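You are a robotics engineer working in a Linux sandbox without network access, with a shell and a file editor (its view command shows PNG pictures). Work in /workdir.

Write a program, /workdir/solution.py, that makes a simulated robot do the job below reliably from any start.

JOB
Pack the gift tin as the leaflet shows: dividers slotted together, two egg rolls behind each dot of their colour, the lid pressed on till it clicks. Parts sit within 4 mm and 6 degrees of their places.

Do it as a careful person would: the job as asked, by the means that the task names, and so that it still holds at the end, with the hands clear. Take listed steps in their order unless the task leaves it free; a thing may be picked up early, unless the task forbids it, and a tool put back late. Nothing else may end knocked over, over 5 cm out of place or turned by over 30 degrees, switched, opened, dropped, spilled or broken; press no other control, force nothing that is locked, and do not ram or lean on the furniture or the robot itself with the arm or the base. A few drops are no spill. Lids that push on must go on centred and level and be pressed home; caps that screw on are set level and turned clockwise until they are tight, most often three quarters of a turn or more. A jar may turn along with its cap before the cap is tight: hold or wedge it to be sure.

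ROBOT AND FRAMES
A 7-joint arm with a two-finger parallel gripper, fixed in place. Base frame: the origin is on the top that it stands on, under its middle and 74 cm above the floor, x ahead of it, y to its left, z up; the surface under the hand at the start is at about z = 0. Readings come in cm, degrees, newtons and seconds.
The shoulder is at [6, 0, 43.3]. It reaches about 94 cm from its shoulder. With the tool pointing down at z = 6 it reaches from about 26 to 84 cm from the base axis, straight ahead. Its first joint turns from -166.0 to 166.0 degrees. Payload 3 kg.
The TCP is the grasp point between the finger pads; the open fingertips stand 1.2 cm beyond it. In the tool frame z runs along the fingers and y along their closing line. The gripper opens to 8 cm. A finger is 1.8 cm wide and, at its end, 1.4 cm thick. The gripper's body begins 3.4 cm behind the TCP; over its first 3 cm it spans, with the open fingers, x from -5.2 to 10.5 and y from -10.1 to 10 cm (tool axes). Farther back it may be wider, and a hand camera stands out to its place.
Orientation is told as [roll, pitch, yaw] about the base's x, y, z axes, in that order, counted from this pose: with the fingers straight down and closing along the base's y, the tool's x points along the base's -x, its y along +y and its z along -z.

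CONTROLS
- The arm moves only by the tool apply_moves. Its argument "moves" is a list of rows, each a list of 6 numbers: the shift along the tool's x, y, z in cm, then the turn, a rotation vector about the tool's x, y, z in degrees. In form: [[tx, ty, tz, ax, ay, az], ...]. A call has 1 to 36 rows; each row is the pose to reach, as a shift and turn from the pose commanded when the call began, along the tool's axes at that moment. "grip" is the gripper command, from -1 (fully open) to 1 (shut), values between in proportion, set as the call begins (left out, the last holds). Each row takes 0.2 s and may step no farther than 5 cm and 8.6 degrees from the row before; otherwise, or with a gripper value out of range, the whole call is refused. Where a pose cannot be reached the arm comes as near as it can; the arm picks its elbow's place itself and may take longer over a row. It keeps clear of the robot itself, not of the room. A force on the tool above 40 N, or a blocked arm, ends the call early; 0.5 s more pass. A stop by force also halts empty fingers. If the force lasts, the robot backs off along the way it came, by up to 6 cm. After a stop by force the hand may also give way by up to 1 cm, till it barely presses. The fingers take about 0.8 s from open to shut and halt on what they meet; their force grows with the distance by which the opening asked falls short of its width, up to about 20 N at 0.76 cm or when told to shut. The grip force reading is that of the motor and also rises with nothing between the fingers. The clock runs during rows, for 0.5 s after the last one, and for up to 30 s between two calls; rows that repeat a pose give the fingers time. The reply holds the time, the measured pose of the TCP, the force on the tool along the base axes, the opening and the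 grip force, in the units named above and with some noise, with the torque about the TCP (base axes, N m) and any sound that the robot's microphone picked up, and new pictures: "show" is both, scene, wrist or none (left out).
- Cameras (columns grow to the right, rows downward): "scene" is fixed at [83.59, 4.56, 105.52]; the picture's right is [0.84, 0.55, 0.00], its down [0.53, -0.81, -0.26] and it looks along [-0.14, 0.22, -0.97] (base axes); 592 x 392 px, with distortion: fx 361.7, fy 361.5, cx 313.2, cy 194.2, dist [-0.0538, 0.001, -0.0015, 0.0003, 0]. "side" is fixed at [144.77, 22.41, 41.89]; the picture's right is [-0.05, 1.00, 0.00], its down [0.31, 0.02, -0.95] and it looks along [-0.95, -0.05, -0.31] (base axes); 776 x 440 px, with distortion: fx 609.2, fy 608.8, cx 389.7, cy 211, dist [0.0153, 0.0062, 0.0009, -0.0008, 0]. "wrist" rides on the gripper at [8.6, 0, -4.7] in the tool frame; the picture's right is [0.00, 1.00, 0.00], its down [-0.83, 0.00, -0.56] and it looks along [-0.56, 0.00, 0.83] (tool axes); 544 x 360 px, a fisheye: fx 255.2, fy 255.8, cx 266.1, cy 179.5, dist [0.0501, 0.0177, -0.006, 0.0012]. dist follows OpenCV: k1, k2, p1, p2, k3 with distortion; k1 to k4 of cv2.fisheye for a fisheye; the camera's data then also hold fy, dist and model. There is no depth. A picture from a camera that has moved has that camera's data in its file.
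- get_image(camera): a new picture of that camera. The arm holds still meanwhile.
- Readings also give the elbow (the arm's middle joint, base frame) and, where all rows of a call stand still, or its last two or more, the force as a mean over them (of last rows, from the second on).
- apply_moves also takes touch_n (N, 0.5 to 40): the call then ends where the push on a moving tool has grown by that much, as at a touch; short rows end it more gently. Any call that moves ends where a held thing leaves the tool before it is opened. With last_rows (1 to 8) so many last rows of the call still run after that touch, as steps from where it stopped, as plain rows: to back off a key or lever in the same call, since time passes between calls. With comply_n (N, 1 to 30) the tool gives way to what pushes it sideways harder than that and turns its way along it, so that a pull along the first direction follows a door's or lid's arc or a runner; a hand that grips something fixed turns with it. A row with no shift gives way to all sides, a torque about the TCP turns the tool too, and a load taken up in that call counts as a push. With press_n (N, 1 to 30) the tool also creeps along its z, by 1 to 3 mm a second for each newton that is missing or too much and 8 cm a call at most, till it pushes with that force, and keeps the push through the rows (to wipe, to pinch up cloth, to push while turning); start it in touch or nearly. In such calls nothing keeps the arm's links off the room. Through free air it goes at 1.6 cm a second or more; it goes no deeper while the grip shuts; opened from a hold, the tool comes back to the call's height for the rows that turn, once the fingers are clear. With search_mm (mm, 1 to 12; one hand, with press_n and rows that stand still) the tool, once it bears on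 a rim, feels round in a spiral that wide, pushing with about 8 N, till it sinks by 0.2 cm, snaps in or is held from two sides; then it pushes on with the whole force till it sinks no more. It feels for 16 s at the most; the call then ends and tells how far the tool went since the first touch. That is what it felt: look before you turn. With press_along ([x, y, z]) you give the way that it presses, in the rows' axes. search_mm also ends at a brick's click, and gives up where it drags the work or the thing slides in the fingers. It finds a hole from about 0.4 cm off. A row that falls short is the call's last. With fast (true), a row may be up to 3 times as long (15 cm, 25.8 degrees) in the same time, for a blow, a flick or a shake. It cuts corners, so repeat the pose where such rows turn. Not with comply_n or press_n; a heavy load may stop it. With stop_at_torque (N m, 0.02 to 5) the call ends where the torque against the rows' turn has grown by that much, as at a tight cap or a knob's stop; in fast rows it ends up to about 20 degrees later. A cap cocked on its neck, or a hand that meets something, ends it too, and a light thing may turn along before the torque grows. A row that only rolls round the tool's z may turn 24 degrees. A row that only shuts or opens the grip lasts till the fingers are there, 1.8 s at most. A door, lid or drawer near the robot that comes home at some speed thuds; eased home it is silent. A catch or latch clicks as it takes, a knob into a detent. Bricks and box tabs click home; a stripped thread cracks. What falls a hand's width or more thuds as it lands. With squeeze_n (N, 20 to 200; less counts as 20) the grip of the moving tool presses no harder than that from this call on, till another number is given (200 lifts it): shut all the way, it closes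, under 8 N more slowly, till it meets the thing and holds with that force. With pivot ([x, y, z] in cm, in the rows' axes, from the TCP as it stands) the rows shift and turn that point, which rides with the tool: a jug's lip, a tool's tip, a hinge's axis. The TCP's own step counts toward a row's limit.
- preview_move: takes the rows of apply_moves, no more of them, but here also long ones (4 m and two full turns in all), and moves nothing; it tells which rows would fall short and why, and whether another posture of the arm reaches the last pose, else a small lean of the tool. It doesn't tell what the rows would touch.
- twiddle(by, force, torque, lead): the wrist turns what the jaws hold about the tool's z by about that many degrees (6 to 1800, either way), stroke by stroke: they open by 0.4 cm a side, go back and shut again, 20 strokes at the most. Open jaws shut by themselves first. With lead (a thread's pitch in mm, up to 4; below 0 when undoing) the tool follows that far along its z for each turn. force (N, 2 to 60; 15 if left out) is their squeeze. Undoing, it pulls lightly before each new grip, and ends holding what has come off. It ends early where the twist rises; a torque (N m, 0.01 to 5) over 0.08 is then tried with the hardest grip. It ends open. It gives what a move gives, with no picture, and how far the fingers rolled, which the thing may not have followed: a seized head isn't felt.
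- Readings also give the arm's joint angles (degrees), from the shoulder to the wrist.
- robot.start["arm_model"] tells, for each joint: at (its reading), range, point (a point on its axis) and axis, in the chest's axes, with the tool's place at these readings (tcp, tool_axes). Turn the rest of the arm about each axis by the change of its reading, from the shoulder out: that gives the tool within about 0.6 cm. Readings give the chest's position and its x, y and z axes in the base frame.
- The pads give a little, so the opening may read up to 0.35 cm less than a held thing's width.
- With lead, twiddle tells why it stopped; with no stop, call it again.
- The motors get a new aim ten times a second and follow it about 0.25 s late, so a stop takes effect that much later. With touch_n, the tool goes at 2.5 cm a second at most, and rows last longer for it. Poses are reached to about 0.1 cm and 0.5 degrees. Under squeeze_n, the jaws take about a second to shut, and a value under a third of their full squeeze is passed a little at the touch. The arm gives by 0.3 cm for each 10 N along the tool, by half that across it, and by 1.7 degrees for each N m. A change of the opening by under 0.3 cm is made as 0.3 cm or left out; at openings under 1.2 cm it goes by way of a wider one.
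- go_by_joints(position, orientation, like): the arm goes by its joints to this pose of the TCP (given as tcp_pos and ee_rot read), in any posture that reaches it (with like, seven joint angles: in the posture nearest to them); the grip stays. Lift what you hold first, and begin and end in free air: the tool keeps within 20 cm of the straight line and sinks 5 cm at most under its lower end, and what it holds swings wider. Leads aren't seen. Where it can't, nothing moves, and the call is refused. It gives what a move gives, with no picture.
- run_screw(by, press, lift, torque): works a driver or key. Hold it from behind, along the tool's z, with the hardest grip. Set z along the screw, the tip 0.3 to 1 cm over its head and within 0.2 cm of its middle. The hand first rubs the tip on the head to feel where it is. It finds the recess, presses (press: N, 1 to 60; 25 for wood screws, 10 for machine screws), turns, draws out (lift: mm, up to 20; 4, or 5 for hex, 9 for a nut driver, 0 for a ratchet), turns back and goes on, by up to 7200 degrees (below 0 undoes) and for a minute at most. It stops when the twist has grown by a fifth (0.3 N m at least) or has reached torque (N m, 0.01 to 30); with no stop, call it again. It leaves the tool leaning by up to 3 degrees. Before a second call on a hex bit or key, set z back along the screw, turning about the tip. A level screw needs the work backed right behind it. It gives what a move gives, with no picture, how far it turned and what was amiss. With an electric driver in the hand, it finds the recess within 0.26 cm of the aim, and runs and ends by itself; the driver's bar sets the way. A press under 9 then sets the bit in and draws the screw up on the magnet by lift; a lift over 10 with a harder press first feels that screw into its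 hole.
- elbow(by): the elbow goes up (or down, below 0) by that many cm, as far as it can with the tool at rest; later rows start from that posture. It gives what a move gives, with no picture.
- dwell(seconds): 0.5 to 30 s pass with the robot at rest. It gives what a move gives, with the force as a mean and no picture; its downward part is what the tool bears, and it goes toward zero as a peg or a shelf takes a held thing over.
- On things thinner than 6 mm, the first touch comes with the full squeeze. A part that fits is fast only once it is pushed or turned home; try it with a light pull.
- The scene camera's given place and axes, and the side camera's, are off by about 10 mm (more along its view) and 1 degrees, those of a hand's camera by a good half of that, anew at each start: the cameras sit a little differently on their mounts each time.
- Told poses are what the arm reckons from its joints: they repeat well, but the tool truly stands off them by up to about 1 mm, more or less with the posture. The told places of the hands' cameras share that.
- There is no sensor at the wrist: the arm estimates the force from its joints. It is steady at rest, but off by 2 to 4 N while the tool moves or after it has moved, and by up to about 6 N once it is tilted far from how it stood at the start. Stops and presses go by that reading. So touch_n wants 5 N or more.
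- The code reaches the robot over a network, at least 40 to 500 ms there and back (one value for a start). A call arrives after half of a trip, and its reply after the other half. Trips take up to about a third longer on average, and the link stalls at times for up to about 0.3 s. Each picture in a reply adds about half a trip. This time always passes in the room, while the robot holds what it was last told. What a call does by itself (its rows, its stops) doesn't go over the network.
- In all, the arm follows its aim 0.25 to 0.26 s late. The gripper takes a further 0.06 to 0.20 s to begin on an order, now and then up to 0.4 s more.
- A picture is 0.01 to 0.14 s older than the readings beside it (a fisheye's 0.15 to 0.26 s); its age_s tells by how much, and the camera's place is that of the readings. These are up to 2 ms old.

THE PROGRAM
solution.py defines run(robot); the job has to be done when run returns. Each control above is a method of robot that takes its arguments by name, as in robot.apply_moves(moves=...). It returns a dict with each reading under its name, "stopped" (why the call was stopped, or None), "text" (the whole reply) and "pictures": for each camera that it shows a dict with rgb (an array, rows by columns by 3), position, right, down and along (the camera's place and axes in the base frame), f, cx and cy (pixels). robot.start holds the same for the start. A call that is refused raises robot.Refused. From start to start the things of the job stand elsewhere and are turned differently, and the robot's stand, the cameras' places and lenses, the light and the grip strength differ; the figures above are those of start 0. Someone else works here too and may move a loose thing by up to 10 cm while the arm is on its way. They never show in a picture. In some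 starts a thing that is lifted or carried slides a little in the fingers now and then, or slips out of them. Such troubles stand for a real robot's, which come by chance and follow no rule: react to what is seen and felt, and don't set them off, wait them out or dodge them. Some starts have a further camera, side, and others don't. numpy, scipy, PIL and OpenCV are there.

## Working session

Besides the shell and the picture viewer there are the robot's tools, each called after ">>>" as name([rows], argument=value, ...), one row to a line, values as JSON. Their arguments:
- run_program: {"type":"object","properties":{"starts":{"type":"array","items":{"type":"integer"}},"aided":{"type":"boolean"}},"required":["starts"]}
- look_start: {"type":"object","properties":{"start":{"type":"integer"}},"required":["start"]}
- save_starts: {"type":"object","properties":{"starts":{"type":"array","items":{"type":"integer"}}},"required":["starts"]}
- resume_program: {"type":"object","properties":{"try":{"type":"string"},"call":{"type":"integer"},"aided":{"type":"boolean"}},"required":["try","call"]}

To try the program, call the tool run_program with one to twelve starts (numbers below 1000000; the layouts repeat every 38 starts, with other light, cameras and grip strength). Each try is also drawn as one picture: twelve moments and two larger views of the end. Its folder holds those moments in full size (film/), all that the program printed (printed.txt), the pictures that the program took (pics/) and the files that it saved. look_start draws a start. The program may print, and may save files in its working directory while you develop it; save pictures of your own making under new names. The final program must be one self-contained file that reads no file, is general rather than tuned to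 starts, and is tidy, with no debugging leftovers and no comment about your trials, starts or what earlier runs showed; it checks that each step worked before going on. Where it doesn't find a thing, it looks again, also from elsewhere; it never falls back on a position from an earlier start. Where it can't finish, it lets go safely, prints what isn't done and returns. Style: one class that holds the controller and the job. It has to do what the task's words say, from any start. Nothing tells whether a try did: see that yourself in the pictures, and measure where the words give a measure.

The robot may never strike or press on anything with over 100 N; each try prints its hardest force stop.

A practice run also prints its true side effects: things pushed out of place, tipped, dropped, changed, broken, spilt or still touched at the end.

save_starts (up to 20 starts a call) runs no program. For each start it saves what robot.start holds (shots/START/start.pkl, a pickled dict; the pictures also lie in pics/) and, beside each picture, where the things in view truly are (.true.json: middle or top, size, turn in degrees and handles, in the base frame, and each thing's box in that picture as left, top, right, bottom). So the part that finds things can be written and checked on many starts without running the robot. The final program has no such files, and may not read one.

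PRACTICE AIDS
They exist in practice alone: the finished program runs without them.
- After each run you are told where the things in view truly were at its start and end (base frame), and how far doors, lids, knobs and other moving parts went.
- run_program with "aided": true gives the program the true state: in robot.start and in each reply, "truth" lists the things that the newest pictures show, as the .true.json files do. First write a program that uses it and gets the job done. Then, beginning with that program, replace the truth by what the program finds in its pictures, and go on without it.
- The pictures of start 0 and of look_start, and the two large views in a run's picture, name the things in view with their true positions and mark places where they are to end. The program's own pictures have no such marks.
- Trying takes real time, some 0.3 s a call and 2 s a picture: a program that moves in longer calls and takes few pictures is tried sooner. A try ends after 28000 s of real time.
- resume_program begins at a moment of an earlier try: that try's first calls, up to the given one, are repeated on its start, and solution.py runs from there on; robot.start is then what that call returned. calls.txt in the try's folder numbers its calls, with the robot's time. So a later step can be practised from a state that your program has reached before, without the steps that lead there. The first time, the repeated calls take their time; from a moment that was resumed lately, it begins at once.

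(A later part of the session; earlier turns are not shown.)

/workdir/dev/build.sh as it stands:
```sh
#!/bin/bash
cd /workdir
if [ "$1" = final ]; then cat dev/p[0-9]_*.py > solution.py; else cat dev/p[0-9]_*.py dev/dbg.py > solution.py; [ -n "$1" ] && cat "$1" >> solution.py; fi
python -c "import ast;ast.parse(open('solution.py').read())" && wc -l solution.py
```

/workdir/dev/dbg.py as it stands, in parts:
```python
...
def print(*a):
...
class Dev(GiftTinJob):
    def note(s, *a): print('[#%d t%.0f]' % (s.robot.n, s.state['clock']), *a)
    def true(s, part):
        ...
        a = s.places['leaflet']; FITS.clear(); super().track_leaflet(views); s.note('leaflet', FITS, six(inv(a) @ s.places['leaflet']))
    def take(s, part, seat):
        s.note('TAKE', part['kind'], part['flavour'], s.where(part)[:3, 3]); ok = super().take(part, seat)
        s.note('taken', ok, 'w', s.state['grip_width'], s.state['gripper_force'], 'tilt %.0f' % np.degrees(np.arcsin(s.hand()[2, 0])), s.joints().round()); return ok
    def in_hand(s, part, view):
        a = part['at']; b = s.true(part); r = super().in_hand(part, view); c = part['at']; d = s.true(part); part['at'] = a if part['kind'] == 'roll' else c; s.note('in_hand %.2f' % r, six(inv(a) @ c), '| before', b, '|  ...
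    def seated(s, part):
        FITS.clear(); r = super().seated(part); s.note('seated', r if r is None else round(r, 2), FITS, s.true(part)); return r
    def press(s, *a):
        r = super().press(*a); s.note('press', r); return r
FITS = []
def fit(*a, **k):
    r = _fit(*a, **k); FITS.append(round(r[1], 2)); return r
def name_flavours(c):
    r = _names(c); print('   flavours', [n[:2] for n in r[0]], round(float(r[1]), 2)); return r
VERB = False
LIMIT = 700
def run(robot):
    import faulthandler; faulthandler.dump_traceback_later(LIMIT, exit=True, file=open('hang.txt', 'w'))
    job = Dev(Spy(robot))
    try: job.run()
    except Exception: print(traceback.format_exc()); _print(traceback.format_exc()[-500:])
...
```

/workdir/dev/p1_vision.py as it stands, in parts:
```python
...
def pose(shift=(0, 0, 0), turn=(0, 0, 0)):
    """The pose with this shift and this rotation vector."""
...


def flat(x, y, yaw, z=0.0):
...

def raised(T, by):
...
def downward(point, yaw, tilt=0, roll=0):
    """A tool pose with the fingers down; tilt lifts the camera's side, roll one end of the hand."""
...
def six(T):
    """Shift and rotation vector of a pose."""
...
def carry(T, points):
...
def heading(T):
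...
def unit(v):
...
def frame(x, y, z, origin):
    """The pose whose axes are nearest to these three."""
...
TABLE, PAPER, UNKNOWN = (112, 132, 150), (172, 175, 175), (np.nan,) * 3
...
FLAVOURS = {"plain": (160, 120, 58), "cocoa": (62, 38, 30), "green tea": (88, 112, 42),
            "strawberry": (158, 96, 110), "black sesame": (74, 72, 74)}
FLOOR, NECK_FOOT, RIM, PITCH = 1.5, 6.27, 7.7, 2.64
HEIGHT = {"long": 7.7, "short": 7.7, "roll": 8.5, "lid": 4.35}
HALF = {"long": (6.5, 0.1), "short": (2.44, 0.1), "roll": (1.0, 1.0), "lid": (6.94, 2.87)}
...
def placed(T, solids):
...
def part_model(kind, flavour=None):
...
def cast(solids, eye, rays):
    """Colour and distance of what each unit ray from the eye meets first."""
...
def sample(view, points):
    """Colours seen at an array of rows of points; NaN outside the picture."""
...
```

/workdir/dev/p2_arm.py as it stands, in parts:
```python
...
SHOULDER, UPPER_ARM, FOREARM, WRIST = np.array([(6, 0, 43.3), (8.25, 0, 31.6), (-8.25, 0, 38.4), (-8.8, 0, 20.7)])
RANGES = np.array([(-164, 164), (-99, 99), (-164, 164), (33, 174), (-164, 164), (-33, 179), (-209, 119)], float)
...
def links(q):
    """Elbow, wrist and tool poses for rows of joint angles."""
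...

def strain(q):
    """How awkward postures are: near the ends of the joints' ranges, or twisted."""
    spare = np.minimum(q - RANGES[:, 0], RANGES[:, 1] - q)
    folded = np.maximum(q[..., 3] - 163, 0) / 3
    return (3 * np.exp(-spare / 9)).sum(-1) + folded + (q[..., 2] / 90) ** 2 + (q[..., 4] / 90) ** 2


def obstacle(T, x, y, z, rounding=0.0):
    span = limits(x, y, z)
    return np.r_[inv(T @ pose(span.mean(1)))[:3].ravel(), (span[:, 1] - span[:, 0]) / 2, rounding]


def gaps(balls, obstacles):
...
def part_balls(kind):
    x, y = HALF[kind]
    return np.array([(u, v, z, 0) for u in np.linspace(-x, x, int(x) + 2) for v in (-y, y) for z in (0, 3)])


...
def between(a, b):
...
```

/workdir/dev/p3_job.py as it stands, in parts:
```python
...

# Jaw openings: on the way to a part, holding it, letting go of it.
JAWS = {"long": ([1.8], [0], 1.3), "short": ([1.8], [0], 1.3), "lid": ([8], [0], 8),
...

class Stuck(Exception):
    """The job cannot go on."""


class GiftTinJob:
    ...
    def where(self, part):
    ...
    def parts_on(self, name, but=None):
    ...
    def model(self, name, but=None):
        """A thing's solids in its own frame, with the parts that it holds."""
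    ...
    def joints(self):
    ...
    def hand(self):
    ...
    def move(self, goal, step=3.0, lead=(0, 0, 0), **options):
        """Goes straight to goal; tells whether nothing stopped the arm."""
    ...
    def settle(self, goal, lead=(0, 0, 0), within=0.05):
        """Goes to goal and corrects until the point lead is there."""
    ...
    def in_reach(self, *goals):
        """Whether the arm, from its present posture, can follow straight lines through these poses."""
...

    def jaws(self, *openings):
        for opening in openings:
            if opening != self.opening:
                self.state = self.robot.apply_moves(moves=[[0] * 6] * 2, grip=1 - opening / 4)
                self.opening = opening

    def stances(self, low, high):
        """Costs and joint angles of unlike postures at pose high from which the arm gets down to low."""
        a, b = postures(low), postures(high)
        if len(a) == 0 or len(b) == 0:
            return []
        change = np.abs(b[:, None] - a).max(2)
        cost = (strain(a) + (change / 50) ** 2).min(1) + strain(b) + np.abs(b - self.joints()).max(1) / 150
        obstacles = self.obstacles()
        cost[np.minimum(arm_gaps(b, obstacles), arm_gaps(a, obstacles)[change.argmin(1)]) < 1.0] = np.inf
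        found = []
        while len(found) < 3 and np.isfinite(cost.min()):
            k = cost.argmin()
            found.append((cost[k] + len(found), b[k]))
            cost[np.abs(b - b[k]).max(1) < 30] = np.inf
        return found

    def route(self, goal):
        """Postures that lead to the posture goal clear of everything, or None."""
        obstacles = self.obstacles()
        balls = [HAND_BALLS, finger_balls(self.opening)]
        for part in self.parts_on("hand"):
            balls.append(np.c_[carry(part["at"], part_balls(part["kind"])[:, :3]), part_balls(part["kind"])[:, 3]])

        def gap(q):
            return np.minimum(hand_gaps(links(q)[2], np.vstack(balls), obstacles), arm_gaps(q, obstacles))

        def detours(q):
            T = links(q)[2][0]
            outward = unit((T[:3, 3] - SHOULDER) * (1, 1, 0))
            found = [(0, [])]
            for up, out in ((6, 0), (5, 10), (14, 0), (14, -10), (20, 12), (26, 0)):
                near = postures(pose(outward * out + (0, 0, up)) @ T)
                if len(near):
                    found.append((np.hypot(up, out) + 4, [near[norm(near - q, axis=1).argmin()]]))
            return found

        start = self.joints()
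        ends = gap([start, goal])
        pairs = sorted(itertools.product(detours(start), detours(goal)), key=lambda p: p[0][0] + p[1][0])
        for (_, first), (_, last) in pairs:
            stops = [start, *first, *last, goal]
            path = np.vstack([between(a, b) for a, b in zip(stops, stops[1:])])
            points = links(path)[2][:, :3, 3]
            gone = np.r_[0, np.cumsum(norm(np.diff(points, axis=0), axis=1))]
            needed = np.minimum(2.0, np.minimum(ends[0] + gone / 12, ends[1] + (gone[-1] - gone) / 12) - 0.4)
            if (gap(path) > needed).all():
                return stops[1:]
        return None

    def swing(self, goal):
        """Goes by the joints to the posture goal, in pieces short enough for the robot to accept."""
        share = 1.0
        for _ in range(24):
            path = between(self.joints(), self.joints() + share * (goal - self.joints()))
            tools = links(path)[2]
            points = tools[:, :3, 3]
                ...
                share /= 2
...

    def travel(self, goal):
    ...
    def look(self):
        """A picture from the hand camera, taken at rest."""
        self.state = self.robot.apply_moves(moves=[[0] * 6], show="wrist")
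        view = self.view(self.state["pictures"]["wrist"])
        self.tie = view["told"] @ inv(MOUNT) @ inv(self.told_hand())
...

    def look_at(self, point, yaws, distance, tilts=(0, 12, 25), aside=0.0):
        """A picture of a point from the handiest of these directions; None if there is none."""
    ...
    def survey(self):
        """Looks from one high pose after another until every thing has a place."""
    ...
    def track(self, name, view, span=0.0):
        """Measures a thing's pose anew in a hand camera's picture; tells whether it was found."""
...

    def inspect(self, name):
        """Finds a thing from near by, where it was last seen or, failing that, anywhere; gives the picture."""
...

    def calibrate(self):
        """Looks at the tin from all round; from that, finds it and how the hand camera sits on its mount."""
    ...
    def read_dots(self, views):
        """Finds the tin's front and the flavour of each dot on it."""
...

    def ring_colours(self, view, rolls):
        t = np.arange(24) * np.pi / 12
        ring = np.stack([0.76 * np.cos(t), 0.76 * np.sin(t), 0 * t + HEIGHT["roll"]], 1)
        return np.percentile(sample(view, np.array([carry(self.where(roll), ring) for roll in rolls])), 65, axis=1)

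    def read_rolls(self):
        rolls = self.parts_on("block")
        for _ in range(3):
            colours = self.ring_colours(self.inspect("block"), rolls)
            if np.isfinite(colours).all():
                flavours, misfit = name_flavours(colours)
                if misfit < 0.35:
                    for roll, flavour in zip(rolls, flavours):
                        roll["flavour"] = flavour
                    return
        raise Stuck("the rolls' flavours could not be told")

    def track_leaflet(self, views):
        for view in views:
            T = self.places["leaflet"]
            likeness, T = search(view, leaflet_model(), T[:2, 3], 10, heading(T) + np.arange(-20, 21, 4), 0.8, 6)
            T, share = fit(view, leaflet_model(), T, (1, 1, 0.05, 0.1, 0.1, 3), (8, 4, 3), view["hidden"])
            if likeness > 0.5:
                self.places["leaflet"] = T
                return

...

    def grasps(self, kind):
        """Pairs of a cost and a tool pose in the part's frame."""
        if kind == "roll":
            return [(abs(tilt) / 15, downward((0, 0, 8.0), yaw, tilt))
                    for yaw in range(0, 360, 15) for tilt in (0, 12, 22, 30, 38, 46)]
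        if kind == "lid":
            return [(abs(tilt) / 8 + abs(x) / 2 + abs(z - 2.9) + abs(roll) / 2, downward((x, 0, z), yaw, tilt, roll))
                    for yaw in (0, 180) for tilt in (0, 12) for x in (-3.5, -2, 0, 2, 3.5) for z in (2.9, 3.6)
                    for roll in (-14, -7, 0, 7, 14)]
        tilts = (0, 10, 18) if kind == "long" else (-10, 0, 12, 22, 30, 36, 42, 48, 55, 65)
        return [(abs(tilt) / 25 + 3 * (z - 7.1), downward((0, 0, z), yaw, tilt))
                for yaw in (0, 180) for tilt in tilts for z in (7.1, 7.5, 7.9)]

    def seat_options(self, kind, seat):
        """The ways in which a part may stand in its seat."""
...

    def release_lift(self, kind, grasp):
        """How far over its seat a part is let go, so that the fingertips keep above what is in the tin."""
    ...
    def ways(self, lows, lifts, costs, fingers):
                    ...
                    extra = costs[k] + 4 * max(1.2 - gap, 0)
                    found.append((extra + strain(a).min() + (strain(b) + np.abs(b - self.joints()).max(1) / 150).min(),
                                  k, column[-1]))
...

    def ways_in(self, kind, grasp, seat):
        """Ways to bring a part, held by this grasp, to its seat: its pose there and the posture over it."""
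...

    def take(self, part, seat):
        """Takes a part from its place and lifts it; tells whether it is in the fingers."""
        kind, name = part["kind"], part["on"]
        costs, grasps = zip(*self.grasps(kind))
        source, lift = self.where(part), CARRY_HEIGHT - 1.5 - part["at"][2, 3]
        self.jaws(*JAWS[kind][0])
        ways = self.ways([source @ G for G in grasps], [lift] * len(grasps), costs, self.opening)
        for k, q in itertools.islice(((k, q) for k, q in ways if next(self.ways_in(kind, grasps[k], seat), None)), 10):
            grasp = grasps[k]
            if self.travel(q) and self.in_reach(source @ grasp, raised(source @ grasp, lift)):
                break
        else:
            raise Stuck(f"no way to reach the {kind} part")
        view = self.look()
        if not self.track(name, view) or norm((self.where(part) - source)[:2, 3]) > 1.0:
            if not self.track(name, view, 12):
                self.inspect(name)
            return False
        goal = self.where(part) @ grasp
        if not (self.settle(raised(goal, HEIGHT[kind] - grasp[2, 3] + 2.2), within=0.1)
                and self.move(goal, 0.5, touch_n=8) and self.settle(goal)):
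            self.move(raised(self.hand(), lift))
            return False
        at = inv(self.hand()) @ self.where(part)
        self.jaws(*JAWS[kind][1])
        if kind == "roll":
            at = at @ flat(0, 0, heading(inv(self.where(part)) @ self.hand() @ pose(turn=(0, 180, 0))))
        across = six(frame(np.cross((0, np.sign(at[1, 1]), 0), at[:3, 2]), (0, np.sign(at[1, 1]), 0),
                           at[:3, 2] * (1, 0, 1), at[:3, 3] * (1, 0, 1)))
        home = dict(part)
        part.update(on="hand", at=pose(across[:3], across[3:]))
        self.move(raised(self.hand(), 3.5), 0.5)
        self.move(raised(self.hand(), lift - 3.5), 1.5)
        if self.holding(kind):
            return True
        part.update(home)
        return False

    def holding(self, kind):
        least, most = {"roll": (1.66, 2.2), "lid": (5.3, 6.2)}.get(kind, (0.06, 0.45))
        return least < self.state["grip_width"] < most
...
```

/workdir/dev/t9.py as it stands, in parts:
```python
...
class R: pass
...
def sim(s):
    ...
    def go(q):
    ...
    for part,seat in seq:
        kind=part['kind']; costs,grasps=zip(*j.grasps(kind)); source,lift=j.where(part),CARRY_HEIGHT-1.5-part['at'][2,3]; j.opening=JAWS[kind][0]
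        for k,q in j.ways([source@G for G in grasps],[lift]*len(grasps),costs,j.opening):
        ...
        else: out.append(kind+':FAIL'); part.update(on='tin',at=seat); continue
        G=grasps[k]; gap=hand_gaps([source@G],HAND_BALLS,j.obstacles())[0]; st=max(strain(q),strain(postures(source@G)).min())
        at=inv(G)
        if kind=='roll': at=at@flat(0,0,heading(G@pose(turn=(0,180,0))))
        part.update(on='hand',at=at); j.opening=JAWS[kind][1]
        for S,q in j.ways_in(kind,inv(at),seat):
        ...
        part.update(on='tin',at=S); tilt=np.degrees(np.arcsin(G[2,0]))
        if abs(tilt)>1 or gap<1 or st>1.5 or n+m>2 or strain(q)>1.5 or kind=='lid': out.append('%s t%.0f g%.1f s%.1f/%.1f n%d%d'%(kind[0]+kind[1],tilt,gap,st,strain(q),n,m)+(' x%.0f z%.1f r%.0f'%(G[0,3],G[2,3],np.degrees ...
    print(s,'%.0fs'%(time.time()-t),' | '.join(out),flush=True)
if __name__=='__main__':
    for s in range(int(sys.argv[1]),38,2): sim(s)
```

```bash
cd /workdir && cp dev/p3_job.py dev/old_p3.txt && python - <<'EOF'
s=open('dev/p2_arm.py').read()
i=s.index('def strain'); j=s.index('def obstacle')
s=s[:i]+'''def strain(q):
    """How awkward rows of joint angles are: near the ends of their ranges, twisted, or folded up."""
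    q = np.atleast_2d(q)
    spare = np.minimum(q - RANGES[:, 0], RANGES[:, 1] - q)
    _, wrist, tools = links(q)
    flange = tools[:, :3, 3] - WRIST[2] * tools[:, :3, 2]
    crowded = sum(np.maximum(23 - norm((p - SHOULDER)[:, :2], axis=1), 0) for p in (wrist, flange))
    return ((3 * np.exp(-spare / 9)).sum(1) + (q[:, 2] / 90) ** 2 + (q[:, 4] / 90) ** 2
            + np.maximum(q[:, 3] - 163, 0) / 3 + 0.7 * crowded)


'''+s[j:]
s=s.replace('''    x, y = HALF[kind]
    return np.array([(u, v, z, 0) for u in np.linspace(-x, x, int(x) + 2) for v in (-y, y) for z in (0, 3)])''','''    x, y = HALF[kind]
    return np.array([(u, v, z, 0) for u in np.linspace(-x, x, int(x) + 2) for v in (-y, y) for z in (0, 2, 4)])''')
open('dev/p2_arm.py','w').write(s.rstrip()+'\n\n\n')

s=open('dev/p3_job.py').read()
def sub(a,b,new):
    global s
    i=s.index(a); j=s.index(b,i) if b else len(s); s=s[:i]+new+s[j:]
sub('# Jaw openings','class Stuck','''# Jaw openings: on the way to a part, and to let go of it.
JAWS = {"long": (1.8, 1.3), "short": (1.8, 1.3), "roll": (3.4, 3.0), "lid": (8, 8)}
# How far a thing on the table may be expected to stand off: shifts along its axes, then turns about them.
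ON_TABLE = (0.8, 0.8, 0.08, 0.15, 0.15, 3)
CARRY_HEIGHT = 12.5
THINGS = ("block", "rack", "tin", "leaflet", "lid")


''')
sub('    def jaws(self','    def stances(','''    def rest(self, **options):
        self.state = self.robot.apply_moves(moves=[[0] * 6], **options)
        return self.state

    def jaws(self, opening):
        if opening != self.opening:
            self.rest(grip=1 - opening / 4)
            self.opening = opening

    def grip(self, kind):
        """Shuts on a part. A roll is brittle: the jaws stop just short of it and then make their least step."""
        if kind != "roll":
            self.rest(grip=1, squeeze_n=20 if kind == "lid" else 200)
            self.opening = self.rest()["grip_width"]
            return
        self.jaws(2.08)
        for _ in range(2):
            if self.state["grip_width"] > 1.93:
                self.jaws(self.state["grip_width"] - 0.21)

    def holding(self, kind):
        width, force = self.state["grip_width"], self.state["gripper_force"]
        if kind != "roll":
            return 5.3 < width < 6.2 if kind == "lid" else 0.06 < width < 0.45
        if force < 0.9:
            force = np.mean([self.rest()["gripper_force"] for _ in range(3)])
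        return force > 0.35 and 1.6 < width < 2.1

''')
s=s.replace('''            needed = np.minimum(2.0, np.minimum(ends[0] + gone / 12, ends[1] + (gone[-1] - gone) / 12) - 0.4)''',
'''            needed = np.minimum(5.5, np.minimum(ends[0] + gone / 5, ends[1] + (gone[-1] - gone) / 5) - 0.6)''')
s=s.replace("((6, 0), (5, 10), (14, 0), (14, -10), (20, 12), (26, 0))","((5, 0), (5, 8), (12, 0), (12, -10), (12, 14), (22, 8), (26, -5))")
s=s.replace('''        self.state = self.robot.apply_moves(moves=[[0] * 6], show="wrist")
        view = self.view(self.state["pictures"]["wrist"])''','''        view = self.view(self.rest(show="wrist")["pictures"]["wrist"])''')
sub('    def inspect(','    def calibrate(','''    def inspect(self, name, yaws=range(0, 360, 30)):
        """Finds a thing from near by, where it was last seen or, failing that, anywhere; gives the picture."""
        for _ in range(4):
            self.survey()
            point = carry(self.places[name], (0, 3.5 * (name == "rack"), 4))
            for distance in (27, 34):
                view = self.look_at(point, yaws, distance, (-10, 0, 12, 25))
                if view and self.track(name, view, 12):
                    return view
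                yaws = heading(self.hand()) + np.array([-90, -60, 0, 60, 90])
            self.ruled_out.append((name, self.places.pop(name)))
        raise Stuck(f"the {name} was not found")

''')
sub('    def ring_colours(','    def track_leaflet(','''    def ring_colours(self, view, rolls):
        """The colours of these rolls' top rings; NaN for those that are mostly hidden."""
        t = np.arange(24) * np.pi / 12
        ring = np.stack([0.76 * np.cos(t), 0.76 * np.sin(t), 0 * t + HEIGHT["roll"]], 1)
        points, eye = np.array([carry(self.where(roll), ring) for roll in rolls]), view["camera"][:3, 3]
        colours = sample(view, points)
        hidden = np.isfinite(cast(view["hidden"], eye, unit(points - eye).reshape(-1, 3))[1]).reshape(len(rolls), -1)
        clear = ~hidden & np.isfinite(colours[..., 0])
        return np.array([np.percentile(c[k], 65, axis=0) if k.mean() > 0.9 else UNKNOWN for c, k in zip(colours, clear)])

    def read_rolls(self):
        """Tells the flavour of each roll in the block, from as many sides as that takes."""
        rolls, seen = self.parts_on("block"), []
        for turn in (0, 60, -60, 120, 180):
            yaws = heading(self.hand()) + turn + np.arange(-20, 21, 20) if seen else range(0, 360, 30)
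            seen.append(self.ring_colours(self.inspect("block", yaws), rolls))
            if np.isfinite(seen).any(0).all():
                flavours, misfit = name_flavours(np.nanmedian(seen, 0))
                if misfit < 0.3 + 0.02 * len(seen):
                    for roll, flavour in zip(rolls, flavours):
                        roll["flavour"] = flavour
                    return
        raise Stuck("the rolls' flavours could not be told")

''')
sub('    def grasps(','    def seat_options(','''    def grasps(self, kind):
        """Pairs of a cost and a tool pose in the part's frame; deep grasps are the safer ones."""
        if kind == "roll":
            return [(abs(tilt) / 15 + z - 7, downward((0, 0, z), yaw, tilt))
                    for yaw in range(0, 360, 15) for tilt in (0, 12, 22, 30, 38, 46) for z in (7.0, 8.0)[:1 + (tilt > 0)]]
        if kind == "lid":
            return [(abs(tilt) / 8 + abs(x) / 2 + abs(z - 2.9) + abs(roll) / 2, downward((x, 0, z), yaw, tilt, roll))
                    for yaw in (0, 180) for tilt in (0, 12) for x in (-3.5, -2, 0, 2, 3.5) for z in (2.9, 3.6)
                    for roll in (-14, -7, 0, 7, 14)]
        tilts = (0, 10, 18) if kind == "long" else (-20, -10, 0, 12, 22, 30, 36, 42, 48, 55, 65)
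        return [(abs(tilt) / 25 + 1.5 * (z - 6.2) + abs(x), downward((x, 0, z), yaw, tilt)) for yaw in (0, 180)
                for tilt in tilts for z in (6.2, 7.1, 7.7) for x in ((0,) if kind == "long" else (-1.6, 0, 1.6))]

''')
sub('    def take(',None,'''    def take(self, part, seat):
        """Takes a part from its place and lifts it; it stays noted there if it has moved or is missed."""
        kind, name = part["kind"], part["on"]
        costs, grasps = zip(*self.grasps(kind))
        source, lift = self.where(part), CARRY_HEIGHT - 1.0 - part["at"][2, 3]
        self.jaws(JAWS[kind][0])
        ways = self.ways([source @ G for G in grasps], [lift] * len(grasps), costs, self.opening)
        for k, q in itertools.islice(((k, q) for k, q in ways if next(self.ways_in(kind, grasps[k], seat), None)), 16):
            grasp = grasps[k]
            if self.travel(q) and self.in_reach(source @ grasp, raised(source @ grasp, lift)):
                break
        else:
            raise Stuck(f"there is no way to reach a {NAMES[kind]}")
        view = self.look()
        if not self.track(name, view) or norm((self.where(part) - source)[:2, 3]) > 1.0:
            if not self.track(name, view, 12):
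                self.inspect(name)
            return
        goal = self.where(part) @ grasp
        if not (self.settle(raised(goal, HEIGHT[kind] - grasp[2, 3] + 2.2), within=0.1)
                and self.move(goal, 0.5, touch_n=8) and self.settle(goal)):
            self.move(raised(self.hand(), lift))
            return
        at = inv(self.hand()) @ self.where(part)
        if kind == "roll":
            at = at @ flat(0, 0, heading(inv(self.where(part)) @ self.hand() @ pose(turn=(0, 180, 0))))
        across = np.array((0, np.sign(at[1, 1]), 0))
        part["home"] = (name, part["at"])
        self.grip(kind)
        part.update(on="hand", at=frame(np.cross(across, at[:3, 2]), across, at[:3, 2] * (1, 0, 1), at[:3, 3] * (1, 0, 1)))
        top = raised(self.hand(), lift)
        if not (self.holding(kind) and self.move(raised(self.hand(), 3.5), 0.5) and self.move(top, 1.5)
                and self.holding(kind)):
            self.jaws(JAWS[kind][0])
            part["on"] = None
            self.move(top)

    def in_hand(self, part, view):
        """Measures how a part sits in the fingers; gives how far it has slid up in them, if it plainly has."""
        kind = part["kind"]
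        pads = pose(inv(part["at"])[:3, 3])
        solids = placed(inv(pads), part_model(kind, part["flavour"]))
        others = placed(self.hand(), self.model("hand", part)) + placed(self.places["tin"], self.model("tin"))
        before = self.where(part) @ pads
        if kind == "lid":
            T, share = fit(view, solids, before, (0.5, 0.2, 0.6, 1.0, 6, 1.0), others=others)
            sure = share > 0.35
        else:
            T, kept = fit(view, solids, before, (0.02, 0.2, 0.02, 1.0, 0.2, 1.0), (3, 1.5), others)
            sure = kept > 0.35
            if kind == "roll":
                fits = [fit(view, solids, T @ pose((0, 0, z), (0, turn, 0)), (0.1, 0.1, 0.6, 0.5, 4, 0.1), (5, 2.5, 1.5), others)
                        for z, turn in ((0, 0), (-0.8, 0), (-1.6, 0), (0.8, 0), (1.6, 0), (0, -8), (0, 8))]
                slid, share = max(fits, key=lambda found: found[1])
                if share > max(kept + 0.2, 0.5):
                    T, sure = slid, True
        if not sure:
            return 0.0
        part["at"] = inv(self.hand()) @ T @ inv(pads)
        return (T - before)[2, 3]

    def lower(self, part, S):
        """Lowers the held part into the seat S; tells whether it went in."""
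        kind = part["kind"]
        grasp, foot = inv(part["at"]), part["at"][:3, 3]
        goal = self.places["tin"] @ S @ grasp
        mouth = {"long": RIM, "lid": RIM}.get(kind, 9.2) - S[2, 3]
        last = self.release_lift(kind, grasp)
        if not self.settle(raised(goal, 11.0 - S[2, 3]), foot):
            return False
        for height in (mouth + 0.4, mouth - 1.0, (mouth - 1.0 + last) / 2, last):
            if not self.move(raised(goal, height), 0.4, foot, touch_n=7):
                depth = mouth - (self.where(part) - self.places["tin"] @ S)[2, 3]
                return self.holding(kind) and depth > {"lid": 0.5, "long": 3.0}.get(kind, 2.5)
            if kind == "roll" and height == mouth - 1.0 and self.in_hand(part, self.look()) > 0.5:
                return False
        return self.holding(kind)

    def put(self, part, seat):
        """Carries the held part to the tin, lowers it into its seat and lets go."""
        kind = part["kind"]
        for S, q in itertools.islice(self.ways_in(kind, inv(part["at"]), seat), 8):
            low = raised(self.places["tin"] @ S @ inv(part["at"]), self.release_lift(kind, inv(part["at"])))
            if self.travel(q) and self.in_reach(low) or not self.holding(kind):
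                break
        else:
            raise Stuck(f"there is no way to bring a {NAMES[kind]} to the tin")
        above = self.hand()
        for aside in (0, 0, 0.5, -0.5, 1.0, -1.0):
            if not self.holding(kind):
                break
            view = self.look()
            if not self.track("tin", view):
                self.track("tin", view, 12)
            self.in_hand(part, view)
            if self.lower(part, S @ flat(aside * (0.4 if kind == "roll" else 1), 0, 0)):
                self.jaws(JAWS[kind][1])
                part.update(on="tin", at=S)
                self.move(raised(self.hand(), (above - self.hand())[2, 3]), 2.0)
                return
            self.move(raised(self.hand(), (above - self.hand())[2, 3]), 1.0)
        if self.holding(kind):
            raise Stuck(f"a {NAMES[kind]} does not go into its place")
        part["on"] = None

    def height_over(self, part, view):
        """How far a part stands over its noted place in a picture; None if it is not seen there."""
        kind, name = part["kind"], part["on"]
        others = view["hidden"] + placed(self.places[name], self.model(name, part))
        top = pose((0, 0, HEIGHT[kind]))
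        solids, T = placed(inv(top), part_model(kind, part["flavour"])), self.where(part) @ top
        play = 0.15 if kind == "roll" else 0.04
        fits = [fit(view, solids, raised(T, z), (play, play, 1, 1, 1, 1), (4, 2), others) for z in (0, 0.8, 1.6, 2.4)]
        found, share = max(fits, key=lambda found: found[1] - 0.04 * abs((found[0] - T)[2, 3]))
        return (found - T)[2, 3] if share > 0.35 else None

    def view_of(self, part):
        """A picture that shows a part's top well, with the thing that holds it measured anew."""
        point = carry(self.where(part), (0, 0, HEIGHT[part["kind"]] - 1))
        view = self.look_at(point, heading(self.where(part)) + np.array([45, 135, 225, 315]), 20) or self.look()
        if not self.track(part["on"], view):
            self.track(part["on"], view, 12)
        return view

    def press(self, point, force):
        """Presses down on a point with the shut fingertips; tells whether they got down to it."""
        self.jaws(0)
        lows = [downward(point + (0, 0, 1.2), heading(self.places["tin"]) + yaw) for yaw in range(0, 360, 45)]
        for k, q in itertools.islice(self.ways(lows, [6] * len(lows), [0] * len(lows), None), 6):
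            if self.travel(q) and self.in_reach(lows[k]):
                self.look()
                self.settle(raised(lows[k], 4), within=0.1)
                self.move(raised(lows[k], -1.2), 0.25, touch_n=force)
                height = (self.hand() - lows[k])[2, 3]
                self.move(raised(lows[k], 6), 2.0)
                return abs(height) < 0.3
        raise Stuck("there is no way to press on the tin")

    def seated(self, part):
        """Whether a part that was let go sits in its seat; one that stands proud is pressed home."""
        kind = part["kind"]
        top = carry(self.where(part), (0, 0, HEIGHT[kind]))
        if kind == "lid":
            return any(self.press(top, force) for force in (32, 38))
        height = self.height_over(part, self.look()) if kind == "roll" else None
        if height is None or height > 0.7:
            height = self.height_over(part, self.view_of(part))
        if height is None:
            part["on"] = None
            return False
        return height < (0.7 if kind == "roll" else 0.3) or self.press(top, 8) and kind != "roll"

    def recover(self, part):
        """Finds a part that has left the fingers."""
        self.jaws(JAWS[part["kind"]][0])
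        part["on"], part["at"] = part["home"]
        if part["kind"] == "lid":
            self.inspect("lid")
        elif self.height_over(part, self.view_of(part)) is None:
            part["on"] = None
            raise Stuck(f"a {NAMES[part['kind']]} was lost")

    def pack(self, part, seat):
        """Brings a part into its seat, going on from wherever a mishap leaves it."""
        for _ in range(16):
            if part["on"] is None:
                self.recover(part)
            elif part["on"] == "hand":
                self.put(part, seat)
            elif part["on"] != "tin":
                self.take(part, seat)
            elif self.seated(part):
                return
        raise Stuck(f"a {NAMES[part['kind']]} could not be seated")

    def work(self):
        views = self.calibrate()
        self.read_dots(views)
        self.track_leaflet(views)
        self.inspect("rack")
        long, *shorts = self.parts_on("rack")
        self.pack(long, flat(0, 0, 0, FLOOR))
        shorts.sort(key=lambda part: -norm((self.where(part)[:3, 3] - SHOULDER)[:2]))
        for k, part in enumerate(shorts):
            self.pack(part, flat((k - 1.5) * PITCH, 0, 90, FLOOR))
        self.read_rolls()
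        for flavour in FLAVOURS:
            x = (self.dots.index(flavour) - 2) * 2.63
            for y, part in zip((1.3, -1.3), [p for p in self.parts_on("block") if p["flavour"] == flavour]):
                self.pack(part, flat(x, y, 0, FLOOR))
        view = self.inspect("lid")
        self.track_leaflet([view])
        lid = self.places["lid"]
        band = np.array([(x, y, HEIGHT["lid"]) for x in np.linspace(-4.8, 4.8, 40) for y in np.linspace(0.2, 1.3, 6)])
        bright = [np.nanmean(sample(view, carry(lid @ flat(0, 0, a), band[None]))) for a in (0, 180)]
        self.places["lid"] = lid @ flat(0, 0, 180 * int(np.argmax(bright)))
        self.pack(self.parts[-1], flat(0, 0, 0, 6.2))

    def run(self):
        try:
            self.work()
        except Stuck as trouble:
            print("Not done:", trouble)


def run(robot):
    GiftTinJob(robot).run()
''')
s=s.replace('THINGS = ("block", "rack", "tin", "leaflet", "lid")','NAMES = {"long": "long divider", "short": "short divider", "roll": "roll", "lid": "lid"}')
s=s.replace("extra + strain(a).min() + (strain(b)","extra + strain(a).min() + (strain(b)")
open('dev/p3_job.py','w').write(s)

s=open('dev/dbg.py').read()
i=s.index("    def take(s"); j=s.index("FITS = []")
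s=s[:i]+'''    def take(s, part, seat):
        s.note('TAKE', part['kind'], part['flavour'], s.where(part)[:3, 3]); super().take(part, seat)
        s.note('taken', part['on'], 'w', s.state['grip_width'], s.state['gripper_force'], 'tilt %.0f' % np.degrees(np.arcsin(s.hand()[2, 0])), inv(part['at'])[:3, 3], s.joints().round())
    def in_hand(s, part, view):
        FITS.clear(); a = part['at']; b = s.true(part); r = super().in_hand(part, view); s.note('in_hand %.2f' % r, FITS, six(inv(a) @ part['at']), '| before', b, '| after', s.true(part)); return r
    def height_over(s, part, view):
        FITS.clear(); r = super().height_over(part, view); s.note('height', part['on'], r if r is None else round(r, 2), FITS, s.true(part)); return r
    def press(s, *a):
        r = super().press(*a); s.note('PRESS', r); return r
    def lower(s, *a):
        r = super().lower(*a)
        if not r: s.note('LOWER FAILED')
        return r
    def recover(s, part):
        s.note('RECOVER', part['kind']); return super().recover(part)
    def route(s, goal):
        r = super().route(goal)
        if r is None: s.note('no route')
        return r
'''+s[j:]
s=s.replace("LIMIT = 700","LIMIT = 900")
open('dev/dbg.py','w').write(s)
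s=open('dev/t9.py').read()
s=s.replace("j.opening=JAWS[kind][1]","j.opening={'roll':1.9,'lid':5.8}.get(kind,0.2)").replace("st=max(strain(q),","st=max(strain(q)[0],").replace("strain(q)>1.5","strain(q)[0]>3").replace("st,strain(q),n,m","st,strain(q)[0],n,m").replace("abs(tilt)>1 or gap<1 or st>1.5 or n+m>2 or","gap<0.6 or st>4 or abs(G[0,3])>0.1 or").replace(" or kind=='lid': out",": out").replace("1.5-part['at']","1.0-part['at']")
s=s.replace("""+(' x%.0f z%.1f r%.0f'%(G[0,3],G[2,3],np.degrees(np.arcsin(G[2,1]))) if kind=='lid' else '')""","""+' x%.0f z%.1f'%(G[0,3],G[2,3])""")
s=s.replace("for s in range(int(sys.argv[1]),38,2): sim(s)","for s in sys.argv[1:]: sim(int(s))")
open('dev/t9.py','w').write(s)
EOF
dev/build.sh; cd dev; (timeout 250 python t9.py 30 24 27 19 3 37 > /tmp/a.txt 2>&1 &); timeout 250 python t9.py 1 11 16 35 6 14; sleep 5; cat /tmp/a.txt
```

```text
1226 solution.py
1 7s sh t-0 g0.8 s4.2/0.1 n12 x0 z6.2 | sh t12 g1.4 s5.3/0.1 n12 x0 z7.1 | li t-0 g2.0 s0.3/0.1 n12 x2 z2.9
11 116s roll:NOPUT | li t-0 g1.4 s0.1/0.1 n12 x-4 z2.9
16 124s roll:NOPUT
30 16s lo t18 g1.2 s4.1/0.1 n23 x0 z6.2 | sh t48 g1.8 s0.6/0.1 n12 x2 z6.2 | sh t65 g1.2 s0.4/0.2 n12 x2 z6.2 | sh t-20 g1.1 s5.9/0.4 n22 x0 z7.1 | sh t36 g0.9 s6.2/0.1 n23 x2 z7.7 | li t-0 g1.6 s0.9/0.2 n12 x-2 z2.9
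24 14s sh t55 g1.9 s0.6/0.1 n12 x2 z6.2 | sh t12 g1.4 s5.3/0.1 n22 x0 z7.1 | sh t42 g0.5 s4.8/0.2 n32 x0 z7.7
27 12s lo t-0 g1.9 s0.4/4.4 n12 x0 z6.2 | sh t-0 g1.9 s0.3/4.4 n12 x0 z6.2 | sh t-0 g1.9 s0.6/4.4 n12 x0 z6.2 | sh t-10 g1.7 s0.9/4.0 n12 x0 z6.2 | ro t-0 g1.9 s0.8/4.7 n12 x0 z7.0 | ro t-0 g1.9 s0.3/4.7 n12 x0 z7.0 | ro t-0 g1.9 s0.4/4.8 n12 x0 z7.0 | ro t12 g1.7 s0.6/4.3 n13 x0 z7.0 | ro t-0 g1.9 s0.2/4.9 n23 x0 z7.0 | ro t-0 g1.9 s0.6/4.7 n12 x0 z7.0 | ro t12 g1.8 s0.7/4.7 n12 x0 z7.0 | li t-0 g2.0 s0.2/3.3 n13 x0 z2.9
19 12s sh t-0 g1.9 s0.1/3.4 n12 x0 z6.2 | sh t-0 g1.9 s0.2/3.1 n13 x0 z6.2
3 8s 
37 8s sh t48 g1.2 s0.3/0.1 n12 x2 z6.2 | sh t55 g1.3 s0.2/0.2 n12 x2 z6.2
```

```bash
cd /workdir && python - <<'EOF'
s=open('dev/p3_job.py').read()
i=s.index("        for (_, first), (_, last) in pairs:"); j=s.index("    def swing(")
s=s[:i]+'''        best = (0.0, None)
        for (_, first), (_, last) in pairs:
            stops = [start, *first, *last, goal]
            path = np.vstack([between(a, b) for a, b in zip(stops, stops[1:])])
            points = links(path)[2][:, :3, 3]
            gone = np.r_[0, np.cumsum(norm(np.diff(points, axis=0), axis=1))]
            least, ample = [np.minimum(most, np.minimum(ends[0] + gone * slope, ends[1] + (gone[-1] - gone) * slope) - 0.6)
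                            for most, slope in ((2.0, 0.06), (5.5, 0.2))]
            room = gap(path)
            if (room > ample).all():
                return stops[1:]
            if (room > least).all() and 10 + (room - ample).min() > best[0]:
                best = (10 + (room - ample).min(), stops[1:])
        return best[1]

'''+s[j:]
s=s.replace('"""Postures that lead to the posture goal clear of everything, or None."""','"""Postures that lead to the posture goal, with ample room if that can be had; None if none do."""')
open('dev/p3_job.py','w').write(s)
EOF
dev/build.sh; cd dev; (timeout 150 python t9.py 16 14 > /tmp/a.txt 2>&1 &); timeout 150 python t9.py 11 35 6; sleep 3; cat /tmp/a.txt
```

```text
1231 solution.py
11 33s ro t12 g1.7 s5.6/0.4 n22 x0 z7.0 | li t-0 g1.4 s0.1/0.1 n12 x-4 z2.9
35 16s 
6 7s sh t55 g1.3 s0.2/0.1 n12 x2 z6.2
16 33s ro t12 g1.7 s5.8/0.2 n23 x0 z7.0
14 12s 
```

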